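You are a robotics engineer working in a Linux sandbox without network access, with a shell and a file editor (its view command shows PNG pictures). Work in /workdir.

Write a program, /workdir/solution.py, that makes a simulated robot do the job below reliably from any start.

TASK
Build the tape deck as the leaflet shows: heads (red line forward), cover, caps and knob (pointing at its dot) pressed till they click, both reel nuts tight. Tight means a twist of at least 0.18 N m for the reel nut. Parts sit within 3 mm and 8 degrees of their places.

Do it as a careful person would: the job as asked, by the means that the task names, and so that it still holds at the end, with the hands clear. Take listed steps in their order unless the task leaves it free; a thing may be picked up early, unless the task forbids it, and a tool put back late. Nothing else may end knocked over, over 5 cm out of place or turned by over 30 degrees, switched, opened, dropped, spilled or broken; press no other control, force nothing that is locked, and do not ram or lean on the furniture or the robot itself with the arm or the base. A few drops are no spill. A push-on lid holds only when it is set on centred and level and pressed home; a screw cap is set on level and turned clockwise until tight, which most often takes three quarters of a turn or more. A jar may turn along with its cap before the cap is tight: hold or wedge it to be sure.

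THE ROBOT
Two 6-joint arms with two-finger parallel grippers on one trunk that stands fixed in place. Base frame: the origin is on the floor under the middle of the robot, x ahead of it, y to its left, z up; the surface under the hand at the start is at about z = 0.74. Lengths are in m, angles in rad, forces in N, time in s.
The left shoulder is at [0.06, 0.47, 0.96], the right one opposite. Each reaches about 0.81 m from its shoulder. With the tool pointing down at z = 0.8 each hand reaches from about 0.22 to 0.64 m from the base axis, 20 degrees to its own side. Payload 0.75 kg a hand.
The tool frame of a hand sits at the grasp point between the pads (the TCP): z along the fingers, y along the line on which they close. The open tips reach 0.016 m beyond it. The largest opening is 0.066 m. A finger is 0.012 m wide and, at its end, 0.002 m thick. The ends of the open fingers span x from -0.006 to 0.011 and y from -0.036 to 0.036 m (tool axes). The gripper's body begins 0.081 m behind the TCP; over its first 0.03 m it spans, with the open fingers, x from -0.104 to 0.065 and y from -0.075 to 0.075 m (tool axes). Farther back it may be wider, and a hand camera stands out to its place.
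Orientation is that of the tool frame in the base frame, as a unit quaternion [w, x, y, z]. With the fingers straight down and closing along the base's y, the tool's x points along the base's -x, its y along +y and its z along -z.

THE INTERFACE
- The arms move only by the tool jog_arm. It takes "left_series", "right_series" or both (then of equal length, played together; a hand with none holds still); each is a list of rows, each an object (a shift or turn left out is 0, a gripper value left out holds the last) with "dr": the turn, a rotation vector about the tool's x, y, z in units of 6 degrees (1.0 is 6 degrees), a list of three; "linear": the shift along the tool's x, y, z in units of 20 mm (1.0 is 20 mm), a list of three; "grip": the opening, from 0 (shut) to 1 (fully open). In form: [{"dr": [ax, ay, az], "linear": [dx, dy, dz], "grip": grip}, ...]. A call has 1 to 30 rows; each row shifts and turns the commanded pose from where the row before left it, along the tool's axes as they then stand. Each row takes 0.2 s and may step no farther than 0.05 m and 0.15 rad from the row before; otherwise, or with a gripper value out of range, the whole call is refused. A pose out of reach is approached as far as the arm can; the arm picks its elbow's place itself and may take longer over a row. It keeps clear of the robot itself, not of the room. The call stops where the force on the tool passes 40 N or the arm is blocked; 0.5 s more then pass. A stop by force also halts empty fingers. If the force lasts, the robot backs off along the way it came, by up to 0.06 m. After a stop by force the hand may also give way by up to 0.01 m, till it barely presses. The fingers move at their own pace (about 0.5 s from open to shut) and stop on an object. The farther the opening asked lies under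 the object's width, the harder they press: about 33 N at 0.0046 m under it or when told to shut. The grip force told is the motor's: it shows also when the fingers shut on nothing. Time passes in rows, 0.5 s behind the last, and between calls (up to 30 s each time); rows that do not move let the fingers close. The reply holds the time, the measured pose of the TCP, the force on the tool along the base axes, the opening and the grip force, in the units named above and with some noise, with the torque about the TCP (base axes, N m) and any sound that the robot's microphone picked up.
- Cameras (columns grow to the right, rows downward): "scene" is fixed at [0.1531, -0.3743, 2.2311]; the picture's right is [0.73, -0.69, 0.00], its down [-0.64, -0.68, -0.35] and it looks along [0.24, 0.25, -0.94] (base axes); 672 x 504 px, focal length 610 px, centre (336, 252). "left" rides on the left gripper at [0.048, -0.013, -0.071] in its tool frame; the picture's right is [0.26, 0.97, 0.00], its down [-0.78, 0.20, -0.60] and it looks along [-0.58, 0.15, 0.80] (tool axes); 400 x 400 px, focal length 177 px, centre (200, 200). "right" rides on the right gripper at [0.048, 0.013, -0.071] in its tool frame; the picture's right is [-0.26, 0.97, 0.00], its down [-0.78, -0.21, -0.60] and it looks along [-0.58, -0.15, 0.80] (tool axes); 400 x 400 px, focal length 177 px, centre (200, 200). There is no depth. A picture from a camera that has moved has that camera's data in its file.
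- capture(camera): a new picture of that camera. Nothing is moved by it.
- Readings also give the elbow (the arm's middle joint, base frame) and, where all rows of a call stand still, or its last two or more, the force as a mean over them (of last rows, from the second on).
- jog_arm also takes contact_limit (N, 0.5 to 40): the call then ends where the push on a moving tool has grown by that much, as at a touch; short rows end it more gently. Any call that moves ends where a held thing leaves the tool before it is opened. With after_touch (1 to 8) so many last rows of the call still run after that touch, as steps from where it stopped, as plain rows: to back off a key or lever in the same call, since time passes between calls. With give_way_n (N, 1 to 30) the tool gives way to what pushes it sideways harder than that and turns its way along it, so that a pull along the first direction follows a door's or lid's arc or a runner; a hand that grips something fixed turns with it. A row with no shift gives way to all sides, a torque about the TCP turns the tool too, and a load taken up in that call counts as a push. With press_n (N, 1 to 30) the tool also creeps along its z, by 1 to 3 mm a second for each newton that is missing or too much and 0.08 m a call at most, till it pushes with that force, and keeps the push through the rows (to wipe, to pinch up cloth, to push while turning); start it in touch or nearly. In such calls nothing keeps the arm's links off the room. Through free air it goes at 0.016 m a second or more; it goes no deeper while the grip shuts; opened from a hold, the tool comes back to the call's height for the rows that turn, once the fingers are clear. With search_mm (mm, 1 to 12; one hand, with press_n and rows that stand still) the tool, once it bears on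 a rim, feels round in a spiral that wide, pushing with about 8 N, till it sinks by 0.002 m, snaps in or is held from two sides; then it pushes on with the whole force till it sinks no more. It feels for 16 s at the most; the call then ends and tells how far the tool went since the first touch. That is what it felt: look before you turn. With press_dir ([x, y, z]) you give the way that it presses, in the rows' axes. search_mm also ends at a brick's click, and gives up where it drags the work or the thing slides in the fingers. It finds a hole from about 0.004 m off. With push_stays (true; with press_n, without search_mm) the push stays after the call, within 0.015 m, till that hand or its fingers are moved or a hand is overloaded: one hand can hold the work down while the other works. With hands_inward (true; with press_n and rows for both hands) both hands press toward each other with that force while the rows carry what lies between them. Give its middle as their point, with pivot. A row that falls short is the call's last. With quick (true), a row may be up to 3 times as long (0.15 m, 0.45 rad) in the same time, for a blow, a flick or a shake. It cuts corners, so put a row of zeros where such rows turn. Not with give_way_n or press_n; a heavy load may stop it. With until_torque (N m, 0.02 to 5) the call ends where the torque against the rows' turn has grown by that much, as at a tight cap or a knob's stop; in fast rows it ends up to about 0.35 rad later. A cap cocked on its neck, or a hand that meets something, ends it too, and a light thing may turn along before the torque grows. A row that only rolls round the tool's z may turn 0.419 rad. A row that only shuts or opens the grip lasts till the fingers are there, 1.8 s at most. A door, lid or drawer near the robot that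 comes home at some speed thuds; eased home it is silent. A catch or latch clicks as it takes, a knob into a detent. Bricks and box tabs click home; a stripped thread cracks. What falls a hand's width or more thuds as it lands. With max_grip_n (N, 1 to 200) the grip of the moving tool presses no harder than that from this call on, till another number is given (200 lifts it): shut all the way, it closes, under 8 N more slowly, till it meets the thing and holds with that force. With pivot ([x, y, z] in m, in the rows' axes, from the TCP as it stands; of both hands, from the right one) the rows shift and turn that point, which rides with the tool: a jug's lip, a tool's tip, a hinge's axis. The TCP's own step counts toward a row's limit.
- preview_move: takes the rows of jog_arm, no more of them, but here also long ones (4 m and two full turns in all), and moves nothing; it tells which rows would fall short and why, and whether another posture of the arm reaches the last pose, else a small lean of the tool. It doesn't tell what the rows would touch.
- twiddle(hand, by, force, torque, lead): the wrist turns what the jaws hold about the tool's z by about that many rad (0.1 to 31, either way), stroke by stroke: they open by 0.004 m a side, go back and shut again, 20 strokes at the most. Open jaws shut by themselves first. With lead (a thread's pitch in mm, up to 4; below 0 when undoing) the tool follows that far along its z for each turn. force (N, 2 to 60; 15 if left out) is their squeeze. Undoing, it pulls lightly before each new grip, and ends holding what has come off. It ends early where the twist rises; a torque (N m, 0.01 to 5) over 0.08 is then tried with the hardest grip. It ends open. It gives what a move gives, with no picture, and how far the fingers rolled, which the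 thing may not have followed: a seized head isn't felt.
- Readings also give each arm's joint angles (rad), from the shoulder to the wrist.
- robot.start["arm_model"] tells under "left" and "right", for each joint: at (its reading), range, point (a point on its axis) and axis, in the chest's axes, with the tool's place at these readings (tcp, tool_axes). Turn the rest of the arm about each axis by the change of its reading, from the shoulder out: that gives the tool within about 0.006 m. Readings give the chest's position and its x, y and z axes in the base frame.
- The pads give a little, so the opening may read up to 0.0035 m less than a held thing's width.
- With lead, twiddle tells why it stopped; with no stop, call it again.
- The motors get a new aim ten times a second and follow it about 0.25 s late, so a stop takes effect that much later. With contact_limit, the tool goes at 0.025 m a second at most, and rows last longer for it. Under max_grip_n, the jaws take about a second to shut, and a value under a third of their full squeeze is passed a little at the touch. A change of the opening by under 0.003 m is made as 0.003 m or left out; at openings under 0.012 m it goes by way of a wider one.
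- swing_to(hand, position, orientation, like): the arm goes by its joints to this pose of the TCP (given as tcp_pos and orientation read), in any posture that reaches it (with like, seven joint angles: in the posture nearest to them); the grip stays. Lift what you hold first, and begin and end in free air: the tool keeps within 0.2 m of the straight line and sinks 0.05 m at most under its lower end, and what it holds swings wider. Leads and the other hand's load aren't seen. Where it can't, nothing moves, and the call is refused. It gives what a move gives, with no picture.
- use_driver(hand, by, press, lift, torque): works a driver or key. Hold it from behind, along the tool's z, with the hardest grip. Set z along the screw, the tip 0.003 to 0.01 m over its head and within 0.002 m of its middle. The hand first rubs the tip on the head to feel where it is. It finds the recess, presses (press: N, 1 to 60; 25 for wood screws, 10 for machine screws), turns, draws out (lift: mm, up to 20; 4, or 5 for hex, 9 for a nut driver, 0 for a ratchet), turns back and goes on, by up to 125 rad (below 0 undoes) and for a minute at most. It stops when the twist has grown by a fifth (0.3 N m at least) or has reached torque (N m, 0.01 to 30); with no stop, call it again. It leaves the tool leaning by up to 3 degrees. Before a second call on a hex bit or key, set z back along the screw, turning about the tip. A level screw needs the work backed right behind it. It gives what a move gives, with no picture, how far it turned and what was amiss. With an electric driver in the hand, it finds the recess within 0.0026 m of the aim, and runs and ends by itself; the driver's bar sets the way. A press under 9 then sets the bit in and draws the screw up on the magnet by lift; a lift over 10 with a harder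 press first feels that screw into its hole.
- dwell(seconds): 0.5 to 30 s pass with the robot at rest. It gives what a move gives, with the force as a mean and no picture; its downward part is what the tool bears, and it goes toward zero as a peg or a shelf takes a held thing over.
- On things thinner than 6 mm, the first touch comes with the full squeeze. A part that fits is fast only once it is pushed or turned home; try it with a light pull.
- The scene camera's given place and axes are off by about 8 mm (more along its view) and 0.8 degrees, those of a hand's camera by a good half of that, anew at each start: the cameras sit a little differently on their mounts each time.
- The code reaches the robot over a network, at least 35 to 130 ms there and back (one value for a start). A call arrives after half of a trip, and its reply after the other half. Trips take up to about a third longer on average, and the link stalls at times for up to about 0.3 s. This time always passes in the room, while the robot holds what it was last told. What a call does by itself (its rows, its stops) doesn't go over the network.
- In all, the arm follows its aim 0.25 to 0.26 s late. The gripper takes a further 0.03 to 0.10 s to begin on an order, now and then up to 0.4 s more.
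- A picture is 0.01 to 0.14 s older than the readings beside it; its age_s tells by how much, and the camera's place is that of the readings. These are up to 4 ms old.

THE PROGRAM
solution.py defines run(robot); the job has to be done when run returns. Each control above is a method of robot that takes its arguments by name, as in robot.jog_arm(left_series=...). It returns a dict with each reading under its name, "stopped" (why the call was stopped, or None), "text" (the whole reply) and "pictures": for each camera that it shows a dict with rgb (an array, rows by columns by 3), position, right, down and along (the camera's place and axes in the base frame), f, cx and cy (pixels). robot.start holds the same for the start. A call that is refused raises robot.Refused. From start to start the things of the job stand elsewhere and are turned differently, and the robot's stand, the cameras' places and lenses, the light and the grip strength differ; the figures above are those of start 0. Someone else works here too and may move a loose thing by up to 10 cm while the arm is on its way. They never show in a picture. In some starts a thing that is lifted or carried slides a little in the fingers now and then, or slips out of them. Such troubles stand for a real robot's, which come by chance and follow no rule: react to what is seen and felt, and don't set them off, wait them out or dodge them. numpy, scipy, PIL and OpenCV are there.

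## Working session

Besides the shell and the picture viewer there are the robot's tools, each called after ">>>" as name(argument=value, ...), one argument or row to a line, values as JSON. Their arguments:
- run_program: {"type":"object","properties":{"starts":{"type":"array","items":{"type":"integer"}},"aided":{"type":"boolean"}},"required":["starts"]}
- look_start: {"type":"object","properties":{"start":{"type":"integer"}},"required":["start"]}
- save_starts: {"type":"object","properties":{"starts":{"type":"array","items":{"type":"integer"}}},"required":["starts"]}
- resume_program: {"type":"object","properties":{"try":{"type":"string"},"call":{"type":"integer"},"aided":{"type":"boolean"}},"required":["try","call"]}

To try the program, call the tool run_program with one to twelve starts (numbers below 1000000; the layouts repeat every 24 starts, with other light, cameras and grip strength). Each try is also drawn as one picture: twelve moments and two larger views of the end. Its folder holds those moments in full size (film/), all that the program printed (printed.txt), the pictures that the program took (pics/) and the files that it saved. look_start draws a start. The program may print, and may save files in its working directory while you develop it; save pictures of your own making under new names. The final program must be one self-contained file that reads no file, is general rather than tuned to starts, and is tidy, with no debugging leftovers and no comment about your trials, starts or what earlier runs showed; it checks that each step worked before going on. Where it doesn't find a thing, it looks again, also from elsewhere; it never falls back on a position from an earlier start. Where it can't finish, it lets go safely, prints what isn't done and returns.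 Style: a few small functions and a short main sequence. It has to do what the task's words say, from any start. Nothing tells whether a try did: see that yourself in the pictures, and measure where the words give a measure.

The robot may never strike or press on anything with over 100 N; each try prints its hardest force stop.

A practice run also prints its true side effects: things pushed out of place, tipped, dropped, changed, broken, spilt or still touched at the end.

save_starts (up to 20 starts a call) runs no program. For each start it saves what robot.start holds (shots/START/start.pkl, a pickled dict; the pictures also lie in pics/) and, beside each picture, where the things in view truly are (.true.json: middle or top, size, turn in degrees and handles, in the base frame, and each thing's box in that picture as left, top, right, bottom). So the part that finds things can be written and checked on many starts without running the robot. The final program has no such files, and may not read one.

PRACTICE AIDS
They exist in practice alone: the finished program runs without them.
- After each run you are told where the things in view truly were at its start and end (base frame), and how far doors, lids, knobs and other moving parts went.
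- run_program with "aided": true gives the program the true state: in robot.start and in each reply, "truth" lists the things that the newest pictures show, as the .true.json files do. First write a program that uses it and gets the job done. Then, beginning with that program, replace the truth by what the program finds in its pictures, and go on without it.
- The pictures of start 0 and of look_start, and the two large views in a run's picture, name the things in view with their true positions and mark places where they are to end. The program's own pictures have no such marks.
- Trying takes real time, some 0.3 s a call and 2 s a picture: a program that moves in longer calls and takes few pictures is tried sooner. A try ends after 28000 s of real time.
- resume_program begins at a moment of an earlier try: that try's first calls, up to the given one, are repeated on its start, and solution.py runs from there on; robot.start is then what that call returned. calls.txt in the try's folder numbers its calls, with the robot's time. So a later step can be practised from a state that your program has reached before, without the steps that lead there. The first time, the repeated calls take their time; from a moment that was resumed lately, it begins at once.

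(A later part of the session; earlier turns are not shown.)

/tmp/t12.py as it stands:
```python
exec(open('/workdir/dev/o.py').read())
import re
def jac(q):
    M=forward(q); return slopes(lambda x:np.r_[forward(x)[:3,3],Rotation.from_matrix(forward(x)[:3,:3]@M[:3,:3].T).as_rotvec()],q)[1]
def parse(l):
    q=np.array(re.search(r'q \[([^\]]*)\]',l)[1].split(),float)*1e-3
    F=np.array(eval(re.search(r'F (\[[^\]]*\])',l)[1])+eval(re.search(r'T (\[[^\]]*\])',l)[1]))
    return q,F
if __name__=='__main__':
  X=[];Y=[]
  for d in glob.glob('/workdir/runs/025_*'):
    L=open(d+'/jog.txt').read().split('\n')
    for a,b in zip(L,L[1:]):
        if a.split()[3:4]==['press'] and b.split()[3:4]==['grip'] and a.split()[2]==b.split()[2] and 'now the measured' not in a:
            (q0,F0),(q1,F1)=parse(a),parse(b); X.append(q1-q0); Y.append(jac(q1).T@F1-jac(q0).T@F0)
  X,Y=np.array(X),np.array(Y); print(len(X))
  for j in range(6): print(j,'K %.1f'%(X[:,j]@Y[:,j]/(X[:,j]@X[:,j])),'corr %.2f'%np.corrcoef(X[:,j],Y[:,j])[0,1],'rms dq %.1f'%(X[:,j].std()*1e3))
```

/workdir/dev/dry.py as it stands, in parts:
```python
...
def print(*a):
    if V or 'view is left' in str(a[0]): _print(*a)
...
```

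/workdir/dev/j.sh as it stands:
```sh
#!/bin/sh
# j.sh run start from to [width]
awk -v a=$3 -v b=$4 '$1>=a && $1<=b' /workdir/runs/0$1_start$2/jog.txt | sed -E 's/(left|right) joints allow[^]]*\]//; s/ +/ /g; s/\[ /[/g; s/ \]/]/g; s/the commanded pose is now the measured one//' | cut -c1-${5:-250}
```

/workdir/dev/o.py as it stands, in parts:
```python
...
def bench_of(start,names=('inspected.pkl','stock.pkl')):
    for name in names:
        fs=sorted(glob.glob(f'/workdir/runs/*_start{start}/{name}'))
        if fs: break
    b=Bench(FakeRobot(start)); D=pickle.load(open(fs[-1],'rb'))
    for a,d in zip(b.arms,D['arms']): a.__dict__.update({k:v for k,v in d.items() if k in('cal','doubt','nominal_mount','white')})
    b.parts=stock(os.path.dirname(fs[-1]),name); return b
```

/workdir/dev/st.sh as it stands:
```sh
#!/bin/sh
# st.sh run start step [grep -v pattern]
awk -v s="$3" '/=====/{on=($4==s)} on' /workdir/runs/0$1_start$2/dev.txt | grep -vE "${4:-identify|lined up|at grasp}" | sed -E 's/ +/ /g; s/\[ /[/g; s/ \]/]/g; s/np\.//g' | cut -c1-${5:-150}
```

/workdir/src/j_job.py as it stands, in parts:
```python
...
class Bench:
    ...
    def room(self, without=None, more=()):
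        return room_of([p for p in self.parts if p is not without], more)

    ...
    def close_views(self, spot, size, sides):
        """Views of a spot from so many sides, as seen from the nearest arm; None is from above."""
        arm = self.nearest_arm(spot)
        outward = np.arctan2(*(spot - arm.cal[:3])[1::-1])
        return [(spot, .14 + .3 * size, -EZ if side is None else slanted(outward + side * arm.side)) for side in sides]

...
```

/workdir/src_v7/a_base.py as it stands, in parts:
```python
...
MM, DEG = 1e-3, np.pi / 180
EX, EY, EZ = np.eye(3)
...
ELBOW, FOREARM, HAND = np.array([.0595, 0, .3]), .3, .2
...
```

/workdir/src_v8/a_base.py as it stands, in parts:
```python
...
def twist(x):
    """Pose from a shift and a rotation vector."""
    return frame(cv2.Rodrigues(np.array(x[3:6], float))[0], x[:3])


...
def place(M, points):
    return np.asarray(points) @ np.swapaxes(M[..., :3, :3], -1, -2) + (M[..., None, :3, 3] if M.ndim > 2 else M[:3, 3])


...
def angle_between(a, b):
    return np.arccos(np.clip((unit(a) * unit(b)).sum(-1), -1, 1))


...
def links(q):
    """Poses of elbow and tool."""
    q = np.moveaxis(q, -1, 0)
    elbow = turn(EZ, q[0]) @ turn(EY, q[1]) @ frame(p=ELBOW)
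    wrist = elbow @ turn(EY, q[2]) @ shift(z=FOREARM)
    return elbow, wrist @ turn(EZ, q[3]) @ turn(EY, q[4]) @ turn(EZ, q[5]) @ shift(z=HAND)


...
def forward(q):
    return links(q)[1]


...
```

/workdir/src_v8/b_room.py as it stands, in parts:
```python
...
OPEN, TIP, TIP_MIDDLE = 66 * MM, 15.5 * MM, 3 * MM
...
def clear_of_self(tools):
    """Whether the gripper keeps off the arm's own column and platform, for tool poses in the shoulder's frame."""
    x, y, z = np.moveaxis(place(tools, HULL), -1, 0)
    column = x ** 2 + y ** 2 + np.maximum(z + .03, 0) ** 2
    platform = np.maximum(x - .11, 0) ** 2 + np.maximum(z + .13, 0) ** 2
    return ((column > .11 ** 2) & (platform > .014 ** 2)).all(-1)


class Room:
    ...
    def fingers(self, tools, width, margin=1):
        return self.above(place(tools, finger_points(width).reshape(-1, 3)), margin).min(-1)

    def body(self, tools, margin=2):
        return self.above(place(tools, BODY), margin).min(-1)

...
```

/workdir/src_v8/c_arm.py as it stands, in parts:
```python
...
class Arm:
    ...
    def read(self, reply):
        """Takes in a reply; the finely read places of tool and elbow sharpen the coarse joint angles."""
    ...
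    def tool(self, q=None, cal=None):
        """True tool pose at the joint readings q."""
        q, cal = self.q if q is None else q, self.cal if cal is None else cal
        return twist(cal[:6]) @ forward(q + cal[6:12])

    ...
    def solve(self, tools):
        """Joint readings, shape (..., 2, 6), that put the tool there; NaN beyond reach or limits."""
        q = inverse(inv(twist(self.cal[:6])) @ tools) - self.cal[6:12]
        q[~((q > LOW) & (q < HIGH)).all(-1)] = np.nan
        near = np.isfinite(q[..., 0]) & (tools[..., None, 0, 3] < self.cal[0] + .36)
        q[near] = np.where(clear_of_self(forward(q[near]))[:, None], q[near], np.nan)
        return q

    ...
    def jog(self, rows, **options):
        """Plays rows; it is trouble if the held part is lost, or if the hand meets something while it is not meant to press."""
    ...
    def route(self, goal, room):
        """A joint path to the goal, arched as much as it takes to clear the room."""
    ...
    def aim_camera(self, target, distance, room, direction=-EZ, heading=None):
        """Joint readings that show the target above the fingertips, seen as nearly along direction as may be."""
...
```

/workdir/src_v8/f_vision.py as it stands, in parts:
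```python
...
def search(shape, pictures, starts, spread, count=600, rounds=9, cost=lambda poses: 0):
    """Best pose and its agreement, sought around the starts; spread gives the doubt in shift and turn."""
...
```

```bash
cd /workdir && export OMP_NUM_THREADS=1 OPENBLAS_NUM_THREADS=1; cat > /tmp/t13.py <<'E'
exec(open('/workdir/dev/o.py').read())
def case(s,name,q,spot,scale,k):
    b=bench_of(s,(name,)); a=b.arms[1]; a.q=np.array(q)*1e-3; room=b.room()
    t,d,dr=b.close_views(np.array(spot)*MM,scale,(.9,-.9,None))[k]
    g=a.aim_camera(t,d,room,dr); P=a.route(g,room); print('goal',g)
    for q in P:
        T=a.tool(q); el=place(twist(a.cal[:6])@links(q)[0],[0,0,0])
        print(np.int32(q*1e3),'tip',np.int32(place(T,[0,0,TIP])*1e3),'z',T[:3,2].round(1),'fing %.0f body %.0f'%(room.fingers(T[None],OPEN)[0]*1e3,room.body(T[None])[0]*1e3),'wrist',np.int32(place(T,-HAND*EZ)*1e3),clear_of_self(forward(q)))
    print(a.cal[:3])
case(83,'after3.pkl',[794,654,1349,276,809,2307],(-83.4,185.4,-66),.025,1)
E
python3 /tmp/t13.py; dev/j.sh 25 83 404 408
```

```text
goal [ 1.033  0.728  1.437 -0.548  0.707  2.325]
[ 851  659 1327  189  743 2328] tip [-96 198  27] z [ 0.2  0.4 -0.9] fing 60 body 61 wrist [-139  119  223] True
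[ 884  669 1337   81  726 2331] tip [-100  200   19] z [ 0.2  0.3 -0.9] fing 62 body 62 wrist [-152  129  215] True
[ 916  678 1348  -26  712 2334] tip [-104  200   10] z [ 0.3  0.3 -0.9] fing 66 body 63 wrist [-165  138  207] True
[ 947  688 1360 -134  699 2336] tip [-108  202    3] z [ 0.3  0.3 -0.9] fing 65 body 82 wrist [-179  147  199] True
[ 978  698 1371 -241  686 2338] tip [-112  205   -1] z [ 0.4  0.2 -0.9] fing 58 body 82 wrist [-192  155  192] True
[1003  708 1387 -346  682 2338] tip [-115  203   -8] z [ 0.4  0.2 -0.9] fing 50 body 83 wrist [-204  160  182] True
[1018  718 1412 -447  695 2331] tip [-115  194  -18] z [ 0.4  0.2 -0.9] fing 39 body 83 wrist [-212  160  171] True
[1032  728 1436 -547  707 2325] tip [-115  185  -26] z [ 0.5  0.1 -0.9] fing 31 body 66 wrist [-220  161  160] True
[-0.467 -0.266  0.145]
404 753.5 r follow 9 q [824 617 1357 183 769 2564] tip [-89.5 183.91 41.23] w 66.0 F [-2.2, -2.1, 0.1] T [-0.02, -0.04, 0.04] G 0.0 | / stops so far: 1, the hardest at 40 N
406 767.7 r follow 19 q [-322 -763 1917 297 771 2484] tip [-158.59 -324.89 458.38] w 66.0 F [1.0, 0.1, 1.8] T [0.01, -0.03, 0.02] G 0.1 | / stops so far: 1, the hardest at 40 N
407 768.7 r follow 2 q [-249 -743 1917 174 762 2566] tip [-151.35 -321.72 451.27] w 66.0 F [-0.8, 0.1, -0.7] T [-0.02, 0.07, 0.03] G 0.1 | / stops so far: 1, the hardest at 40 N
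408 773.6 l follow 22 q [-778 820 1207 -522 763 1241] tip [-81.6 187.11 -10.92] w 66.0 F [-2.0, 2.2, 0.9] T [0.02, 0.02, 0.02] G 0.1 | / stops so far: 1, the hardest at 40 N
```

```bash
cd /workdir && export OMP_NUM_THREADS=1 OPENBLAS_NUM_THREADS=1; sed -i '$d' /tmp/t13.py; echo "case(75,'after7.pkl',[-244,-734,1900,-451,1249,-2093],(-148.4,-20.15,-63.4),.0266,0)" >> /tmp/t13.py; python3 /tmp/t13.py | tail -14; grep -h -B1 -A1 "stops so far" runs/025_start93/jog.txt | head -3 | cut -c1-330; dev/st.sh 25 93 18 'identify|at grasp|hover|gauge|lined|turned' 150;  dev/st.sh 25 93 19 'at grasp|hover|identify' 150 | head -16
```

```text
[  372  -568  2138  -554   869 -1782] tip [ -30 -329  287] z [ 0.7 -0.1 -0.7] fing 332 body 367 wrist [-190 -311  430] True
[  453  -510  2155  -570   823 -1734] tip [ -24 -296  268] z [ 0.7 -0.  -0.7] fing 312 body 346 wrist [-182 -290  414] True
[  532  -453  2171  -587   778 -1688] tip [ -22 -263  247] z [ 0.7  0.  -0.7] fing 286 body 328 wrist [-177 -269  397] True
[  610  -398  2187  -603   734 -1642] tip [ -25 -229  226] z [ 0.7  0.1 -0.7] fing 272 body 303 wrist [-175 -247  380] True
[  687  -343  2203  -620   691 -1597] tip [ -33 -197  205] z [ 0.7  0.1 -0.7] fing 220 body 280 wrist [-177 -226  363] True
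[  763  -288  2219  -635   648 -1553] tip [ -44 -166  184] z [ 0.6  0.2 -0.7] fing 166 body 248 wrist [-182 -205  345] True
[  838  -235  2234  -651   605 -1509] tip [ -59 -137  162] z [ 0.6  0.2 -0.8] fing 146 body 215 wrist [-190 -185  327] True
[  913  -181  2249  -667   563 -1465] tip [ -78 -111  140] z [ 0.6  0.3 -0.8] fing 124 body 203 wrist [-200 -167  309] True
[  987  -128  2264  -682   521 -1422] tip [-100  -87  119] z [ 0.5  0.3 -0.8] fing 103 body 191 wrist [-213 -151  291] True
[ 1060   -74  2279  -698   479 -1379] tip [-125  -66   96] z [ 0.5  0.3 -0.8] fing 81 body 183 wrist [-227 -136  273] True
[ 1100    43  2250  -715   467 -1339] tip [-135  -51   61] z [ 0.4  0.3 -0.9] fing 50 body 152 wrist [-228 -114  245] True
[ 1136   162  2220  -731   456 -1301] tip [-146  -41   25] z [ 0.4  0.2 -0.9] fing 38 body 123 wrist [-230  -94  216] True
[ 1171   277  2190  -747   446 -1264] tip [-159  -35  -11] z [ 0.4  0.2 -0.9] fing 54 body 89 wrist [-235  -77  185] True
[-0.368 -0.375  0.147]
881 1734.0 r follow 3   q [ 520 1133  109  654 1327 -888] tip [ 61.73  86.09 170.53] w 65.6 F [7.8, 4.8, 10.5] T [0.05, -0.08, 0.0] G 0.1 | right joints allow a turn about the tool's z of: [4.014, -2.094]
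883 1735.8 l grip 1   q [  300  -793  1923 -2273  1122  1034] tip [-289.    455.21  671.79] w 21.8 F [0.0, 1.4, 0.4] T [0.01, 0.03, 0.01] G 0.0 | left joints allow a turn about the tool's z of: [1.92, -4.014] / stops so far: 1
884 1740.1 r follow 18   q [  623   407   896   -39  1432 -2751] tip [-13.5  -49.18 284.94] w 65.6 F [3.2, 2.6, 1.8] T [0.08, -0.01, -0.01] G 0.1 | right joints allow a turn about the tool's z of: [5.76, -0.175] / stops so far: 1
 849 1667 ===== 18 reel nut
 855 1677 inspected reel nut [-48.28 -396.14 -53.5] -> reel nut [-48.09 -395.91 -53.5] up [0. 0. 1.] score 1.12
 855 1677 move right tool z [0.55 -0.45 -0.71] x [0.55 -0.45 0.71] way [0. 0. 1.] cost 1.6
 863 1688 gripped 26.9 of 28.0 miss in tool [-0.23 -2.73 -0.36 6.29 -0.64 -4.1]
 865 1690 next True [58. 80. 44.] up [0. 0. 1.] tool z [0.24 0.66 -0.71] cost 0.8
 871 1719 searched False [0.53 -0.43 1.1] None
 878 1727 examined reel nut [1.13 -0.17 0.27 0. 0. 0.] score 1.18
 878 1727 stroke right sweep 80 tool z [0.12 0.7 -0.71] cost 4.4
 882 1735 PRINT Trouble with the reel nut: the right hand has met something.
 882 1735 TROUBLE the right hand has met something
 885 1740 deck 0.99 [-0.59 0.36 0. 0. 0. 1.69]
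 889 1746 examined reel nut [0.65 0.19 -0.44 0. 0. 0.] score 1.24
 889 1746 stroke right sweep 80 tool z [0.12 0.7 -0.71] cost 4.4
1041 2101 examined reel nut [0.95 -0.78 -5.91 0. 0. 0.] score 1.25
1041 2101 ===== 19 reel nut
1047 2114 inspected reel nut [-103.07 -471.19 -65.5] -> reel nut [-103.76 -470.61 -65.5] up [0. 0. 1.] score 1.19
1047 2114 move right tool z [0.23 0.11 -0.97] x [0.87 0.42 0.26] way [0. 0. 1.] cost 0.3
1059 2135 gripped 26.9 of 28.0 miss in tool [-0.01 0.01 0.53 -1.71 -0.6 -4.23]
1061 2136 gauge 0.77 was 0.58 shift [-0.5 -0. 1.8] turn [0. -1.55 0.] w 26.9
1061 2136 next True [58. -80. 44.] up [0. 0. 1.] tool z [0.17 0.2 -0.97] cost 0.1
1063 2140 gauge 0.79 was 0.72 shift [-0.2 -0. 1.29] turn [0. -1.47 0.] w 26.9
1069 2149 lined up False [-0.33 -0.34 6.2]
1070 2166 searched False [1.12 -0.49 0.96] None
1078 2182 examined reel nut [0.84 0.26 6.47 0. 0. 0.] score 0.01
1084 2192 inspected reel nut [58. -80. 44.] -> reel nut [51.63 -91.83 14.] up [0. 1. 0.] score -0.05
1090 2200 seek reel nut 3
1092 2202 seek reel nut 1
1136 2287 seek reel nut 18 [-11 242 -45] 0.31
1143 2302 inspected reel nut [-11.65 242.67 -45.87] -> reel nut [-23.13 237.15 -60.5] up [0. 1. 0.] score 0.02
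1184 2380 seek reel nut 18 [97 -103 41] 0.49 [15 164 -57] 0.25 [37 164 -57] 0.23
```

```bash
cd /workdir && for s in 73 75 79 83 84 86 88 92 93; do for k in 18 19; do echo -n "$s: "; dev/st.sh 25 $s $k 'xxx' 150 | grep -E "gauge|lined|searched|pressed|examined|TROUBLE|next" | awk '{ $2=""; print}' | sed -E 's/was [^ ]* //; s/ up \[[^]]*\]//; s/ cost.*//; s/ w 2.*//; s/ reel nut//; s/ 0\. 0\. [^]]*\]/]/' | grep -B3 -A2 searched | grep -vE "^--" | cut -d' ' -f2- | tr '\n' ';' | sed -E 's/ +/ /g; s/turn \[-?0\. ([^ ]*) -?0\.\]/t\1/g; s/next True \[[^]]*\] //g' | cut -c1-520; echo; done; done
```

```text
73:  tool z [0.66 -0.24 -0.71]; gauge 0.77 shift [-0.35 0.07 0.61] t-3.73; lined up True [-0.4 -0.37 6.47]; searched False [0.58 0.8 3.44] None; examined [3.4 1.83 -16.26] score -0.28; gauge 0.94 shift [0.06 0.01 1.38] t2.6; tool z [0.66 -0.24 -0.71]; gauge 0.70 shift [-0.65 0.01 -0.55] t5.07; lined up False [-2.26 0.57 3.85]; searched False [2.84 -0.67 -1.23] sank; examined [0.83 0.55 0.11] score 1.20; examined [3.55 -2.67 -18.15] score -0.26; tool z [0.57 -0.21 -0.79]; gauge 0.75 shift [-1.47 0.01 0.14] t1.42; lined 

73:  tool z [0.26 0. -0.97]; gauge 0.91 shift [-0.41 0.04 2.97] t-2.9; lined up True [-0.19 0.05 6.9]; searched False [1.69 -0.07 0.73] None; examined [0.72 0.37 -0.39] score 1.42; examined [0.76 0.65 -8.41] score 1.33;

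75:  tool z [0.38 0.07 -0.92]; gauge 0.72 shift [-0.89 0. 1.] t2.91; lined up False [0. 0.85 7.29]; searched False [-0.45 -0.12 -0.93] None; examined [7.77 2.5 -0.7] score 0.49; gauge 0.62 shift [0.25 -0.01 -0.53] t-2.86; tool z [0.24 0.66 -0.71]; gauge 0.64 shift [0.26 -0.03 -0.29] t-1.12; lined up False [-0.16 0.54 7.82]; searched False [-0.7 1.25 0.6] sank; examined [-0.88 0.5 -0.33] score 1.04; examined [-0.6 1.11 -7.85] score 1.16;

75:  tool z [0.07 -0.11 -0.99]; gauge 0.79 shift [0.05 -0.03 0.75] t-0.42; lined up False [2.5 0.8 8.93]; searched False [-0.58 0.65 -0.01] None; examined [-0.44 0.48 -0.48] score 1.40; examined [-0.77 0.95 -7.47] score 1.38;

79:  tool z [0.27 0.75 -0.61]; gauge 0.66 shift [-1.09 -0.02 0.04] t-2.83; lined up False [1.35 0.13 6.95]; searched False [1.19 0.78 -0.51] None; examined [-0.57 0.33 0.3] score 1.29; examined [0.41 -0.23 -8.3] score 1.17;

79:  tool z [0.07 0.11 -0.99]; gauge 0.68 shift [0.21 -0.02 1.08] t-0.31; lined up True [-0.47 -0.02 6.91]; searched False [0.08 -0.39 0.31] None; examined [0.81 0.78 -0.27] score 1.41; examined [0.44 0.81 -6.76] score 1.36;

83:  tool z [0.38 0.07 -0.92]; gauge 0.62 shift [-0.31 0.01 0.95] t-0.29; lined up False [0.58 0.72 7.38]; searched False [0.59 -0.33 1.52] None; examined [0.4 -0.06 -0.08] score 1.24; examined [0.5 0.26 -7.22] score 1.24;

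83:  tool z [0.1 -0.08 -0.99]; gauge 0.72 shift [-0.64 0.01 1.31] t-0.48; lined up True [-0.47 0.26 6.65]; searched False [1.94 15.13 3.09] None; examined [-2.2 6.6 4.65] score 0.26; gauge 0.73 shift [0.42 0. 0.63] t-0.92; tool z [0.1 -0.08 -0.99]; gauge 0.80 shift [-0.01 -0.01 1.63] t-0.33; lined up True [-0.5 -0.32 6.32]; searched False [-0.39 0.14 0.04] None; examined [0.7 -0.55 -0.01] score 1.40; examined [0.53 0.17 -7.8] score 1.36;

84:  tool z [0.39 -0.47 -0.79]; gauge 0.88 shift [0.4 0.02 0.93] t1.16; lined up True [0.47 0.16 8.28]; searched False [-0.16 0.16 0.29] None; examined [0.26 0.12 2.34] score 1.17; examined [0.31 -0.11 -5.22] score 1.17;

84:  tool z [0.38 -0. -0.92]; gauge 0.66 shift [0.31 0. 1.38] t0.83; lined up True [-0.52 0.3 7.5]; searched False [0.45 -0.34 1.53] None; examined [5.28 -4.52 -2.13] score 0.68; gauge 0.72 shift [-0.62 0. -0.39] t6.17; tool z [0.4 0.69 -0.61]; gauge 0.74 shift [-0.37 0.01 -0.32] t3.97; lined up True [-0.05 -0.31 6.]; searched False [-0.11 -0.25 -0.41] None; examined [0.6 -0.36 -0.59] score 1.40; examined [0.64 0.8 -7.7] score 1.33;

86:  tool z [0.24 0.66 -0.71]; gauge 0.75 shift [0.26 0.01 0.71] t1.02; lined up True [-0.59 -0.39 7.23]; searched False [0.23 -0.44 0.37] None; examined [-0.56 0.64 0.71] score 1.25; examined [0.44 -0.49 -5.88] score 1.24;

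86:  tool z [0.13 -0.02 -0.99]; gauge 0.75 shift [0.1 -0.02 -0.07] t-1.18; lined up True [0.24 -0.69 7.42]; searched False [1.1 0.42 -0.19] sank; examined [0.61 0.8 -0.71] score 1.41; examined [0.33 0.92 -8.26] score 1.31;

88:  tool z [0.13 0.22 -0.97]; gauge 0.67 shift [-1.05 0.02 1.45] t-2.32; lined up True [0.34 -0.32 5.98]; searched False [1.37 0.24 0.83] None; examined [1.32 1.] score 1.16; examined [1.74 0.28 -6.39] score 1.14;

88:  tool z [0.51 0.61 -0.61]; gauge 0.89 shift [-0.46 -0. 0.49] t-3.13; lined up True [-0.43 0.15 7.37]; searched False [-0.17 -1.87 2.24] None; examined [-0.43 -1.64 -20.04] score -0.18; gauge 0.72 shift [-0.1 -0.43 -0.63] t-13.41 SLID w 30.4; tool z [0.18 -0.31 -0.93]; gauge 0.74 shift [-0.21 -0.02 -0.21] t-1.81 w 30.4; lined up False [-0.55 0.2 8.73]; searched False [-2.13 0.55 2.33] None; examined [-5.26 -2.33 -15.24] score 0.23; gauge 0.67 shift [-0.91 -0. 0.14] t-2.45; tool z [0.56 0.66 -0.5]; gauge 0.82 shift [

92:  tool z [0.38 0.07 -0.92]; gauge 0.65 shift [0.09 -0.02 0.81] t-1.58; lined up False [-0.42 -0.31 8.9]; searched False [0.56 0.07 1.48] sank; examined [0.27 0.46 -0.87] score 1.23; examined [0.07 0.15 -6.17] score 1.26;

92:  tool z [0.1 -0.08 -0.99]; gauge 0.76 shift [0.18 -0. 0.57] t-4.07; lined up True [-0.4 -0.01 7.39]; searched False [0.87 -0.21 0.32] None; examined [0.37 0.04 -0.24] score 1.42; examined [-0.19 -0.02 -7.88] score 1.37;

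93:  tool z [0.24 0.66 -0.71]; gauge 0.81 shift [0.08 -0. 0.54] t0.62; lined up True [-0.44 0.06 7.04]; searched False [0.53 -0.43 1.1] None; examined [1.13 -0.17 0.27] score 1.18; TROUBLE the right hand has met something;

93:  tool z [0.17 0.2 -0.97]; gauge 0.79 shift [-0.2 -0. 1.29] t-1.47; lined up False [-0.33 -0.34 6.2]; searched False [1.12 -0.49 0.96] None; examined [0.84 0.26 6.47] score 0.01; TROUBLE it is hemmed in;
```

```bash
cd /workdir; python3 - <<'E'
import re,glob
for s in (73,75,79,83,84,86,88,92,93):
    D=open(f'runs/025_start{s}/dev.txt').read().split('===== 18')[1].split('\n'); J={int(l.split()[0]):l for l in open(f'runs/025_start{s}/jog.txt')}
    for i,l in enumerate(D):
        if ' searched' in l:
            n=int(l.split()[0]); e=[x for x in D[i:] if 'examined' in x][0]; j=J[n]; t=float(j.split()[1])-float(J[n-1].split()[1])
            ok=float(e.split()[-1])>1
            f=lambda j:re.sub(r' +',' ',re.search(r'tip.*?G',j)[0])
            print(s,n,'OK ' if ok else 'BAD','%.0fs'%t,f(j),j.split('first touch:')[-1].strip()[:42],'|',f(J[n+1]).split(' T')[0])
E
grep "^1070 " runs/025_start93/jog.txt | cut -c200-
```

```text
73 1022 BAD 18s tip [63.42 79.11 41.14] w 26.2 F [4.3, 3.8, 5.4] T [-0.02, -0.08, 0.0] G [0.0002, 0.0015, -0.0002] | tip [60.6 76.87 35.86] w 38.5 F [1.9, 0.5, 0.3]
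73 1109 OK  7s tip [65.42 77.76 39.65] w 25.2 F [1.9, 0.5, -3.4] T [0.03, 0.0, -0.06] G [0.0031, -0.0022, -0.003] / stopped in row | tip [64.97 77.12 39.58] w 38.1 F [-0.9, -1.0, -0.2]
73 1215 OK  18s tip [62.81 78.35 35.82] w 24.8 F [5.9, 3.3, 6.4] T [-0.14, 0.28, -0.06] G [0.0002, 0.0002, -0.0008] | tip [55.58 84.04 32.49] w 38.1 F [0.3, 0.7, 2.6]
73 1353 OK  18s tip [ 61.48 -80.02 38.81] w 25.2 F [-5.3, -2.8, 8.8] T [0.01, 0.13, 0.05] G [0.0, 0.0001, 0.0001] | tip [ 58.54 -77.04 30.44] w 38.1 F [-1.0, -1.2, -0.4]
75 1411 BAD 18s tip [59.77 80.3 38.57] w 26.2 F [3.7, 6.5, 4.3] T [-0.02, -0.02, 0.06] G [-0.0003, -0.0005, -0.0007] / stops so far | tip [56.07 76.28 34.85] w 38.4 F [0.9, 2.5, 0.8]
75 1445 OK  17s tip [59.27 86.85 40.81] w 25.5 F [1.9, 1.1, -3.5] T [-0.15, 0.09, -0.03] G [-0.0019, 0.0004, -0.002] / stops so far:  | tip [58.16 86.11 39.57] w 38.4 F [-1.2, -0.7, 0.1]
75 1579 OK  18s tip [ 57.62 -79.72 37.17] w 26.6 F [1.4, 6.8, 3.0] T [-0.11, 0.07, -0.04] G [-0.0027, 0.001, -0.0014] / stops so far:  | tip [ 62.53 -89.08 35.32] w 37.6 F [1.5, 1.4, -0.8]
79 936 OK  18s tip [61.63 86.51 38.96] w 25.0 F [-4.5, -6.9, 10.7] T [-0.27, 0.03, 0.07] G [-0.0002, 0.0003, -0.0013] | tip [61.48 87.18 39.84] w 38.2 F [0.5, -0.3, 0.6]
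79 1072 OK  18s tip [ 58.7 -79.27 38.1 ] w 25.0 F [-5.2, -8.3, 6.8] T [0.15, -0.25, 0.04] G [0.0001, 0.0001, -0.0003] | tip [ 58.71 -79.33 38.01] w 38.2 F [-1.5, -0.6, 0.5]
83 1185 OK  18s tip [61.97 80.32 38.67] w 26.4 F [8.9, 6.5, 4.9] T [-0.34, 0.0, 0.01] G [-0.0003, -0.0002, -0.0006] / stops so far | tip [56.43 77.38 31.55] w 38.4 F [1.0, 1.3, 0.7]
83 1317 BAD 12s tip [ 62.27 -66.91 38.93] w 25.2 F [-0.2, -0.6, 10.2] T [-0.19, 0.11, -0.07] G [0.0014, 0.0153, 0.0014] / stops so far: 1 | tip [ 61.58 -67.14 33.77] w 38.0 F [0.5, 1.2, 0.8]
83 1351 OK  18s tip [ 59.84 -81.5 37.44] w 25.0 F [-1.3, -0.2, 4.6] T [-0.01, -0.04, 0.05] G [-0.0006, -0.0004, -0.0005] / stops so far | tip [ 57.37 -84.85 30.5 ] w 38.0 F [-1.4, -1.2, 0.8]
84 1129 OK  18s tip [58.35 79.47 40.37] w 26.4 F [-2.5, 0.7, 2.1] T [-0.02, 0.03, -0.01] G [0.0, 0.0005, -0.0005] | tip [61.97 83.77 37.85] w 38.7 F [-0.3, -0.3, 0.6]
84 1360 BAD 18s tip [ 61.26 -80.27 39.97] w 26.7 F [1.8, -0.3, 5.0] T [0.03, -0.04, 0.07] G [-0.0005, -0.0004, -0.0001] | tip [ 57.88 -83.57 30.66] w 37.8 F [-1.9, -2.3, 2.4]
84 1392 OK  18s tip [ 60.86 -75.04 37.29] w 26.4 F [10.4, 10.2, 3.0] T [0.13, 0.11, 0.08] G [-0.0001, -0.0001, -0.0016] | tip [ 59.7 -81. 32.61] w 38.4 F [1.5, 0.7, 5.7]
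86 1189 OK  18s tip [59.2 82.35 41.95] w 26.6 F [-1.4, -4.1, 5.7] T [-0.03, 0.11, 0.11] G [-0.0046, 0.0015, -0.0013] | tip [58.63 83.13 42.73] w 37.4 F [0.6, 0.1, 0.2]
86 1323 OK  14s tip [ 59.01 -79.57 36.81] w 25.1 F [-2.0, -1.8, 4.0] T [0.06, -0.19, -0.04] G [0.0002, 0.0002, -0.0007] / stopped in row | tip [ 59.24 -79.24 36.79] w 38.1 F [0.6, 0.3, -0.5]
88 1537 OK  18s tip [60.33 81.66 37.76] w 26.7 F [-3.3, -7.0, 4.0] T [0.1, -0.03, 0.02] G [-0.0002, 0.0001, -0.0004] | tip [56.47 86.08 34.24] w 38.0 F [-1.6, -4.6, 0.9]
88 1664 BAD 18s tip [ 60.63 -78.28 43.13] w 26.4 F [0.5, 1.8, 6.9] T [0.15, -0.02, -0.02] G [-0.0003, -0.0028, -0.0001] | tip [ 61.98 -84.48 37.53] w 38.3 F [0.2, 0.2, 0.2]
88 1697 BAD 18s tip [ 56.67 -81.56 40.39] w 30.4 F [4.9, 5.6, 5.8] T [0.0, -0.03, 0.04] G [-0.0026, -0.0002, -0.0004] | tip [ 56.47 -81.47 40.54] w 38.3 F [0.3, 0.2, -0.3]
88 1726 OK  18s tip [ 57.48 -80.74 41.76] w 26.4 F [-1.4, 0.0, 8.6] T [0.1, -0.01, 0.02] G [-0.0009, -0.0005, -0.0003] | tip [ 55.84 -82.76 32.7 ] w 38.3 F [0.4, -0.1, 1.3]
92 1163 OK  15s tip [60.19 80.42 38.64] w 27.0 F [0.9, 1.9, 0.5] T [-0.26, 0.08, -0.03] G [-0.0023, -0.0024, -0.002] / stopped in ro | tip [60.28 80.64 38.66] w 37.6 F [0.9, 0.4, -0.2]
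92 1301 OK  18s tip [ 58.98 -80.28 35.78] w 25.1 F [-3.1, -0.5, 7.2] T [0.0, 0.14, -0.03] G [0.0005, 0.0003, -0.0004] | tip [ 58.62 -80.38 35.97] w 38.0 F [1.4, 0.6, 0.5]
93 871 OK  18s tip [60. 83.55 40.91] w 26.6 F [-2.5, -0.7, 7.2] T [0.28, -0.02, -0.04] G [0.0, 0.0, -0.0006] | tip [60.34 80.02 32.58] w 37.8 F [-1.6, -0.6, 3.8]
93 1070 BAD 18s tip [ 60.18 -79.12 38.34] w 26.9 F [-5.3, -0.9, 10.3] T [-0.01, -0.03, -0.01] G [0.0007, 0.0001, 0.0] / stops so far: 1 | tip [ 62.9 -83.29 35.17] w 37.8 F [1.0, 0.9, 1.8]
rn about the tool's z of: [0.349, -5.585] / the right tool went since the first touch: [0.0007, 0.0001, 0.0] / stops so far: 1
```

```bash
cd /workdir && export OMP_NUM_THREADS=1 OPENBLAS_NUM_THREADS=1; cat > /tmp/t14.py <<'E'
exec(open('/tmp/t12.py').read().split("if __name__")[0])
from scipy.optimize import least_squares
S=[]
for d in glob.glob('/workdir/runs/02[15]_*'):
    L=open(d+'/jog.txt').read().split('\n')
    for a,b in zip(L,L[1:]):
        if a.split()[3:4]==['press'] and b.split()[3:5]==['press','12'] and 'now the measured' in a and "'press_n': 20" in b:
            (q0,F0),(q1,F1)=parse(a),parse(b); J=jac(q1); S.append((q0-q1,np.linalg.solve(J,-np.r_[EZ,0,0,0]),-J.T@F1,J,F1))
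print(len(S))
def res(x,show=False):
    K=np.exp(x[:5]); o=[]
    for dq,v,tau,J,F in S:
        w=1/np.array([1,1.5,1,.3,.4]); A=(K*v[:5]*w); b=(tau[:5]-K*(dq[:5]-x[5]*np.eye(5)[1]*1e-3))*w; s=A@b/(A@A); o.append(A*s-b)
        if show: print('%.1f'%(s*1e3),tau[:5].round(1),(A*s-b).round(1),F[:3])
    return np.concatenate(o)
r=least_squares(res,np.r_[np.log([93,270,173,37,82]),0],loss='soft_l1'); print(np.exp(r.x[:5]),r.x[5],r.fun.std())
S=S[:14]; res(r.x,True)
E
python3 /tmp/t14.py
```

```text
20
[ 63.665  40.448 138.732  27.199 115.363] -197.2674768138216 0.6591948318019666
22.3 [ 0.   9.7  1.6  0.7 -3.1] [-0.4 -0.2 -1.6 -1.4 -0.2] [-12.5  15.9  20.1]
26.1 [-0.6 10.1  1.7  0.7 -2.8] [ 0.4 -0.4 -1.4 -1.2 -0.2] [-12.8  17.7  20.1]
18.3 [ 0.1  8.8  1.7  0.2 -2.8] [-0.2  0.3 -1.4 -0.4 -0.2] [-7.9  8.2 20.4]
23.2 [ 0.1  8.8  2.2  0.3 -1.4] [ 0.  -0.2  0.9 -1.6  0.4] [-8.2 16.4 15.8]
17.5 [-0.3  9.2  0.9  0.5 -2.9] [-0.  -0.5  1.2 -0.3  0. ] [-13.2  24.7  18.9]
14.1 [-0.   8.   1.4  0.1 -2.8] [-0.   0.7 -0.5  0.  -0.1] [-7.2 -6.9 19.8]
12.4 [ 0.1  7.9  1.  -0.2 -2.2] [-0.   0.7 -0.8  0.8 -0. ] [-8.9 -9.  20.2]
39.6 [ 0.2 10.5  2.1 -0.3 -2.1] [-0.3 -0.4 -0.8 -1.   0.7] [-9.  14.1 23.1]
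15.2 [-0.4  8.3  1.8  0.2 -2.5] [ 0.4  0.4 -0.5 -0.7 -0.1] [-9.  -5.3 19.3]
18.9 [ 0.3  9.3  2.2 -0.1 -1.7] [-0.5 -0.1 -0.3  1.2  0. ] [-9.8 -8.2 21.2]
14.8 [ 0.9  7.8  1.2 -0.1 -2.4] [-0.9  0.9 -0.6  0.5 -0. ] [-8.2 -8.3 19.6]
17.9 [ 0.2  9.4  2.3  0.  -2.5] [-0.2 -0.2 -1.   0.2 -0.3] [-6.3  9.2 20.2]
29.3 [ 0.4 10.8  3.8  0.9 -1.2] [-0.2 -1.  -0.5 -2.5 -0. ] [-6.6 10.6 19.1]
23.3 [-0.4  9.9  1.2  0.6 -3.2] [ 0.1 -0.6  0.9 -1.1  0.5] [-16.1  23.5  18.9]
```

```bash
cd /workdir && export OMP_NUM_THREADS=1 OPENBLAS_NUM_THREADS=1; cat > /tmp/t15.py <<'E'
exec(open('/tmp/t12.py').read().split("if __name__")[0])
from scipy.optimize import least_squares
S=[]
for d in glob.glob('/workdir/runs/02[15]_*'):
    L=open(d+'/jog.txt').read().split('\n')
    for a,b in zip(L,L[1:]):
        if b.split()[3:4]==['press'] and b.split()[4] in('12','14') and ("'press_n': 20" in b or "'press_n': 25" in b):
            q1,F1=parse(b); q0,F0=parse(a); J=jac(q1)
            if F1[2]>12: S.append((J,F1,(J@(q1-q0))[:3],b.split()[4]))
print(len(S))
def res(x,show=False):
    K=np.exp(np.r_[x[0],np.log(270),x[1:4],np.log(20)]); o=[]
    for J,F,moved,k in S:
        C=J[:3]@np.diag(1/K)@J[:3].T; d=C@F[:3]-moved*0
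        o.append((d[:2]-moved[:2])/d[2])
        if show: f=np.linalg.solve(C,EZ); print(k,F[:3],(f/f[2]*F[2]).round(1),(moved*1e3).round(1),'tilt %.0f'%(angle_between(C@EZ,EZ)/DEG))
    return np.concatenate(o)
x0=np.log([93,173,37,82]); print(res(x0).std())
r=least_squares(res,x0,loss='soft_l1',f_scale=.1); print(np.exp(r.x),r.fun.std())
S=S[::4]; res(r.x,True)
E
python3 /tmp/t15.py
```

```text
81
0.16527270391499493
[1.471e+03 9.259e+02 4.899e+15 1.185e+02] 0.09603853653997223
14 [-3.5 -8.1 22.5] [-14.6 -17.1  22.5] [ 16.6  -7.3 -38.2] tilt 17
14 [ -9.3 -10.2  27.2] [-16.8 -19.8  27.2] [ 5.3  4.9 -5. ] tilt 16
12 [-13.2  24.7  18.9] [-11.7  42.7  18.9] [ 0.8 -2.5 -2.5] tilt 14
14 [-8.  -7.6 25.3] [-8.9 -8.9 25.3] [ 0.4  0.1 -6.5] tilt 14
14 [-7.1 -7.2 24.9] [ -9.  -11.1  24.9] [ 0.8  0.9 -5.6] tilt 16
14 [-8.6 -5.9 24. ] [-12.4  -9.5  24. ] [ 1.7  1.4 -5.6] tilt 18
12 [-9.  -5.3 19.3] [-8.4 -5.2 19.3] [ 0.8  0.5 -0.4] tilt 14
14 [-9.9 -5.3 25.2] [-13.2  -7.2  25.2] [ 0.7  0.3 -4.9] tilt 16
12 [ 0.6 -3.4 20. ] [ -9.5 -10.2  20. ] [ 0.   0.4 -0.3] tilt 19
12 [-5.1  9.8 18.2] [-6.1 23.9 18.2] [ 0.2 -0.2 -0.2] tilt 20
14 [-5.7  6.2 27.4] [-13.   15.   27.4] [ 4.6 -6.3 -5.5] tilt 14
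14 [-4.4 -6.3 23.6] [ -8.7 -16.6  23.6] [ 4.   7.7 -2.8] tilt 14
14 [-7.2 -8.4 27.3] [-10.  -13.6  27.3] [ 2.6  3.  -7.5] tilt 14
12 [ 5.3 -3.  18.6] [-11.2  10.6  18.6] [ 0.3  0.  -2. ] tilt 20
12 [-7.5 -0.7 22.4] [-10.1 -13.4  22.4] [-0.6  1.3 -3. ] tilt 22
12 [-16.1  23.5  18.9] [-13.1  31.3  18.9] [ 1.4 -1.7 -2.2] tilt 13
14 [-3.6 -3.6 23.2] [-21.1 -18.6  23.2] [ 8.8 13.6 -5.6] tilt 15
12 [-10.9   9.5  19.6] [-9.6  9.6 19.6] [-0.  -0.6 -0.6] tilt 16
12 [-11.1  -7.1  20.7] [-13.9  -7.6  20.7] [0.1 0.3 0.4] tilt 19
14 [-7.4 -3.6 24.7] [-11.4  -6.2  24.7] [ 2.2  0.1 -6.5] tilt 14
14 [-9.9 -5.8 25.5] [-11.7  -6.3  25.5] [-0.  -0.5 -5.1] tilt 14
```

```bash
cd /workdir && dev/st.sh 25 88 0 'identify|at grasp|hover|gauge|lined|gripped' 170 | head -12; for n in 78 79 97 98 116 117; do dev/j.sh 25 88 $n $n 200 | sed -E 's/q \[[^]]*\]//'; done; dev/st.sh 25 86 1 'identify|at grasp|hover|gauge|lined|gripped' 170 | head -6; dev/j.sh 25 86 143 149 200| sed -E 's/q \[[^]]*\]//'; dev/st.sh 25 88 8 'identify|at grasp|hover|gauge|lined|gripped' 170 | head -9; grep -h "follow.*press_n" runs/025_start{88,83,92,86}/jog.txt | sed -E 's/q \[[^]]*\]//; s/\|.*//; s/ +/ /g'
```

```text
 64 102 ===== 0 erase head
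 72 127 inspected erase head [144.96 232.12 -64.5] -> erase head [144.78 231.68 -64.5] up [0. -1. 0.] score 1.48
 72 127 drag left tool z [0.57 -0.21 -0.79] x [0.75 -0.27 0.61] at [0. 0. 10.] by [-25.98 -15. 0.] cost 0.8
 91 162 inspected erase head [118.8 216.68 -64.5] -> erase head [130.59 224.38 -64.5] up [0. 1. 0.] score 1.52
 91 162 drag left tool z [0.32 -0.38 -0.87] x [0.56 -0.66 0.5] at [0. 0. 10.] by [-30. 0. 0.] cost 0.8
 110 208 inspected erase head [100.59 224.38 -64.5] -> erase head [111.74 227.84 -64.5] up [0. -1. 0.] score 1.49
 110 208 drag left tool z [0.47 -0.17 -0.87] x [0.81 -0.3 0.5] at [0. 0. 10.] by [-30. 0. 0.] cost 0.5
 130 252 inspected erase head [81.74 227.84 -64.5] -> erase head [96.36 230.91 -64.5] up [0. -1. 0.] score 1.38
 130 252 move left tool z [0.34 -0.05 -0.94] x [0.93 -0.12 0.34] way [0. 0. 1.] cost 13.7
 145 281 next False [-115. 150. 10.] up [0. -1. 0.] tool z [0.34 0. -0.94] cost 4.8
 153 293 set down [1.39 -0.43 -0.05]
 165 315 inspected erase head [-115. 150. 10.] -> erase head [-114.44 148.76 10.] up [0. -1. 0.] score 1.25
78 142.3 l settle 5  tip [146.66 229.7 -47.41] w 0.0 F [-2.9, 2.1, 1.3] T [0.05, 0.01, -0.03] G 25.8 | 
79 143.9 l settle 5  tip [148.03 230.79 -46.55] w 0.0 F [0.1, 0.2, 0.8] T [0.01, 0.0, -0.04] G 25.4 | 
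97 184.2 l settle 5  tip [132.7 222.44 -45.52] w 0.0 F [-3.8, 2.6, 1.4] T [-0.02, -0.05, 0.03] G 23.8 | 
98 185.8 l press 5 {'press_n': 3}  tip [135.17 221.18 -50.92] w 0.0 F [-5.0, 3.2, 4.5] T [0.01, 0.01, 0.04] G 23.7 | 
116 229.2 l settle 5  tip [113.27 228.29 -46.78] w 0.0 F [-3.3, 2.5, 1.9] T [0.04, -0.01, 0.0] G 23.9 | 
117 230.8 l settle 5  tip [115.01 228.1 -46.49] w 0.0 F [-3.7, 2.0, 1.0] T [-0.02, 0.02, 0.0] G 24.2 | 
 130 257 ===== 1 record head
 139 276 inspected record head [175.14 313.58 -64.5] -> record head [175.14 312.93 -64.5] up [0. -1. 0.] score 1.39
 139 276 drag left tool z [-0.04 -0.25 -0.97] x [-0.17 -0.95 0.26] at [0. 0. 10.] by [21.21 21.21 0.] cost 1.3
 156 309 inspected record head [196.35 334.14 -64.5] -> record head [177.53 315.49 -66.63] up [0.03 1. -0.03] score 1.39
 156 309 move left tool z [-0.13 -0.06 -0.99] x [-0.96 -0.25 0.14] way [0. 0. 1.] cost 7.5
 169 329 next False [-115. 0. 10.] up [0. 1. 0.] tool z [-0.17 -0.03 -0.98] cost 5.2
143 286.4 l settle 5  tip [177.19 308.75 -45.11] w 0.0 F [-0.8, -0.2, 0.1] T [0.05, 0.03, 0.0] G 24.5 | 
144 288.0 l settle 5  tip [174.7 309.68 -48.01] w 0.0 F [-0.5, -0.1, 1.0] T [0.0, -0.01, 0.03] G 23.4 | 
145 289.5 l press 5 {'press_n': 3}  tip [175.36 310. -54.35] w 0.0 F [-2.5, 1.2, 6.6] T [0.04, 0.1, -0.02] G 24.0 | 
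146 291.7 l follow 8 {'press_n': 3}  tip [194.11 332.1 -57.46] w 0.0 F [-3.7, 0.8, 1.3] T [-0.04, 0.0, 0.04] G 24.1 | 
147 293.1 l follow 4  tip [192.57 333.27 -9.87] w 0.0 F [0.6, -0.1, -1.3] T [-0.07, -0.02, -0.04] G 24.2 | 
148 294.2 l grip 1  tip [195.05 333.13 -6.43] w 65.9 F [4.9, -0.7, -0.9] T [0.01, -0.04, 0.0] G 0.1 | 
149 298.6 l follow 19  tip [193.82 364.08 -16.96] w 65.9 F [-1.7, 0.6, 0.5] T [0.01, -0.02, 0.08] G 0.0 | 
 796 1542 ===== 8 guide roller
 803 1560 inspected guide roller [172.62 -58.03 -67.5] -> guide roller [173. -57.43 -67.5] up [0. 0. 1.] score 1.13
 803 1560 drag right tool z [0.16 0.32 -0.93] x [-0.93 -0.27 -0.25] at [0. 0. 7.] by [-0. -150. 0.] cost 3.6
 822 1598 inspected guide roller [173. -207.43 -67.5] -> guide roller [168.89 -220.86 -61.2] up [0. 1. 0.] score -0.14
 828 1606 seek guide roller 3 [173 -57 -67] 0.95 [294 -47 -59] 0.55 [338 -204 -61] 0.52 [65 -79 13] 0.42 [309 -118 -59] 0.37 [-47 -204 -49] 0.35
 835 1622 inspected guide roller [173.14 -57.73 -67.5] -> guide roller [173.48 -57.24 -67.5] up [0. 0. 1.] score 1.17
 841 1629 inspected guide roller [173.48 -57.24 -67.5] -> guide roller [173.49 -57.06 -67.5] up [0. 0. 1.] score 1.31
 841 1629 drag right tool z [0.21 0.29 -0.93] x [-0.96 -0.1 -0.25] at [0. 0. 7.] by [-0. -150. 0.] cost 3.0
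 856 1662 inspected guide roller [173.49 -207.06 -67.5] -> guide roller [174.89 -197.82 -67.5] up [0. 0. 1.] score 1.25
81 147.7 l follow 8 {'press_n': 3} tip [138.47 224.58 -50.47] w 0.0 F [4.4, -0.5, 3.5] T [0.0, -0.04, 0.02] G 25.2 
99 187.8 l follow 7 {'press_n': 3} tip [118.01 226.72 -50.82] w 0.0 F [5.2, -1.4, 3.9] T [0.01, -0.02, -0.03] G 24.1 
120 236.0 l follow 7 {'press_n': 3} tip [ 99.82 230.2 -50.95] w 0.0 F [5.7, -2.4, 2.1] T [0.0, -0.03, -0.01] G 24.1 
814 1587.0 r follow 31 {'press_n': 3} tip [ 179.97 -151.91 -72.9 ] w 0.0 F [15.2, 13.4, 4.5] T [-0.68, 0.81, -0.5] G 23.8 
848 1649.2 r follow 32 {'press_n': 3} tip [ 181.56 -192.31 -61.41] w 0.0 F [4.2, 2.8, 4.2] T [0.1, 0.01, -0.03] G 24.2 
762 1469.1 r follow 7 {'press_n': 3} tip [ 165. -210.19 -60.54] w 0.0 F [-4.1, -0.9, 3.5] T [-0.06, 0.02, 0.07] G 24.2 
713 1423.0 r follow 26 {'press_n': 3} tip [ 16.35 -206.6 -60.32] w 0.0 F [2.6, 0.0, 4.9] T [-0.03, -0.02, -0.01] G 25.2 
146 291.7 l follow 8 {'press_n': 3} tip [194.11 332.1 -57.46] w 0.0 F [-3.7, 0.8, 1.3] T [-0.04, 0.0, 0.04] G 24.1 
587 1183.9 l follow 26 {'press_n': 3} tip [168.66 212.48 -65.58] w 0.0 F [3.3, -2.8, 4.4] T [-0.06, 0.01, 0.03] G 24.3 
```

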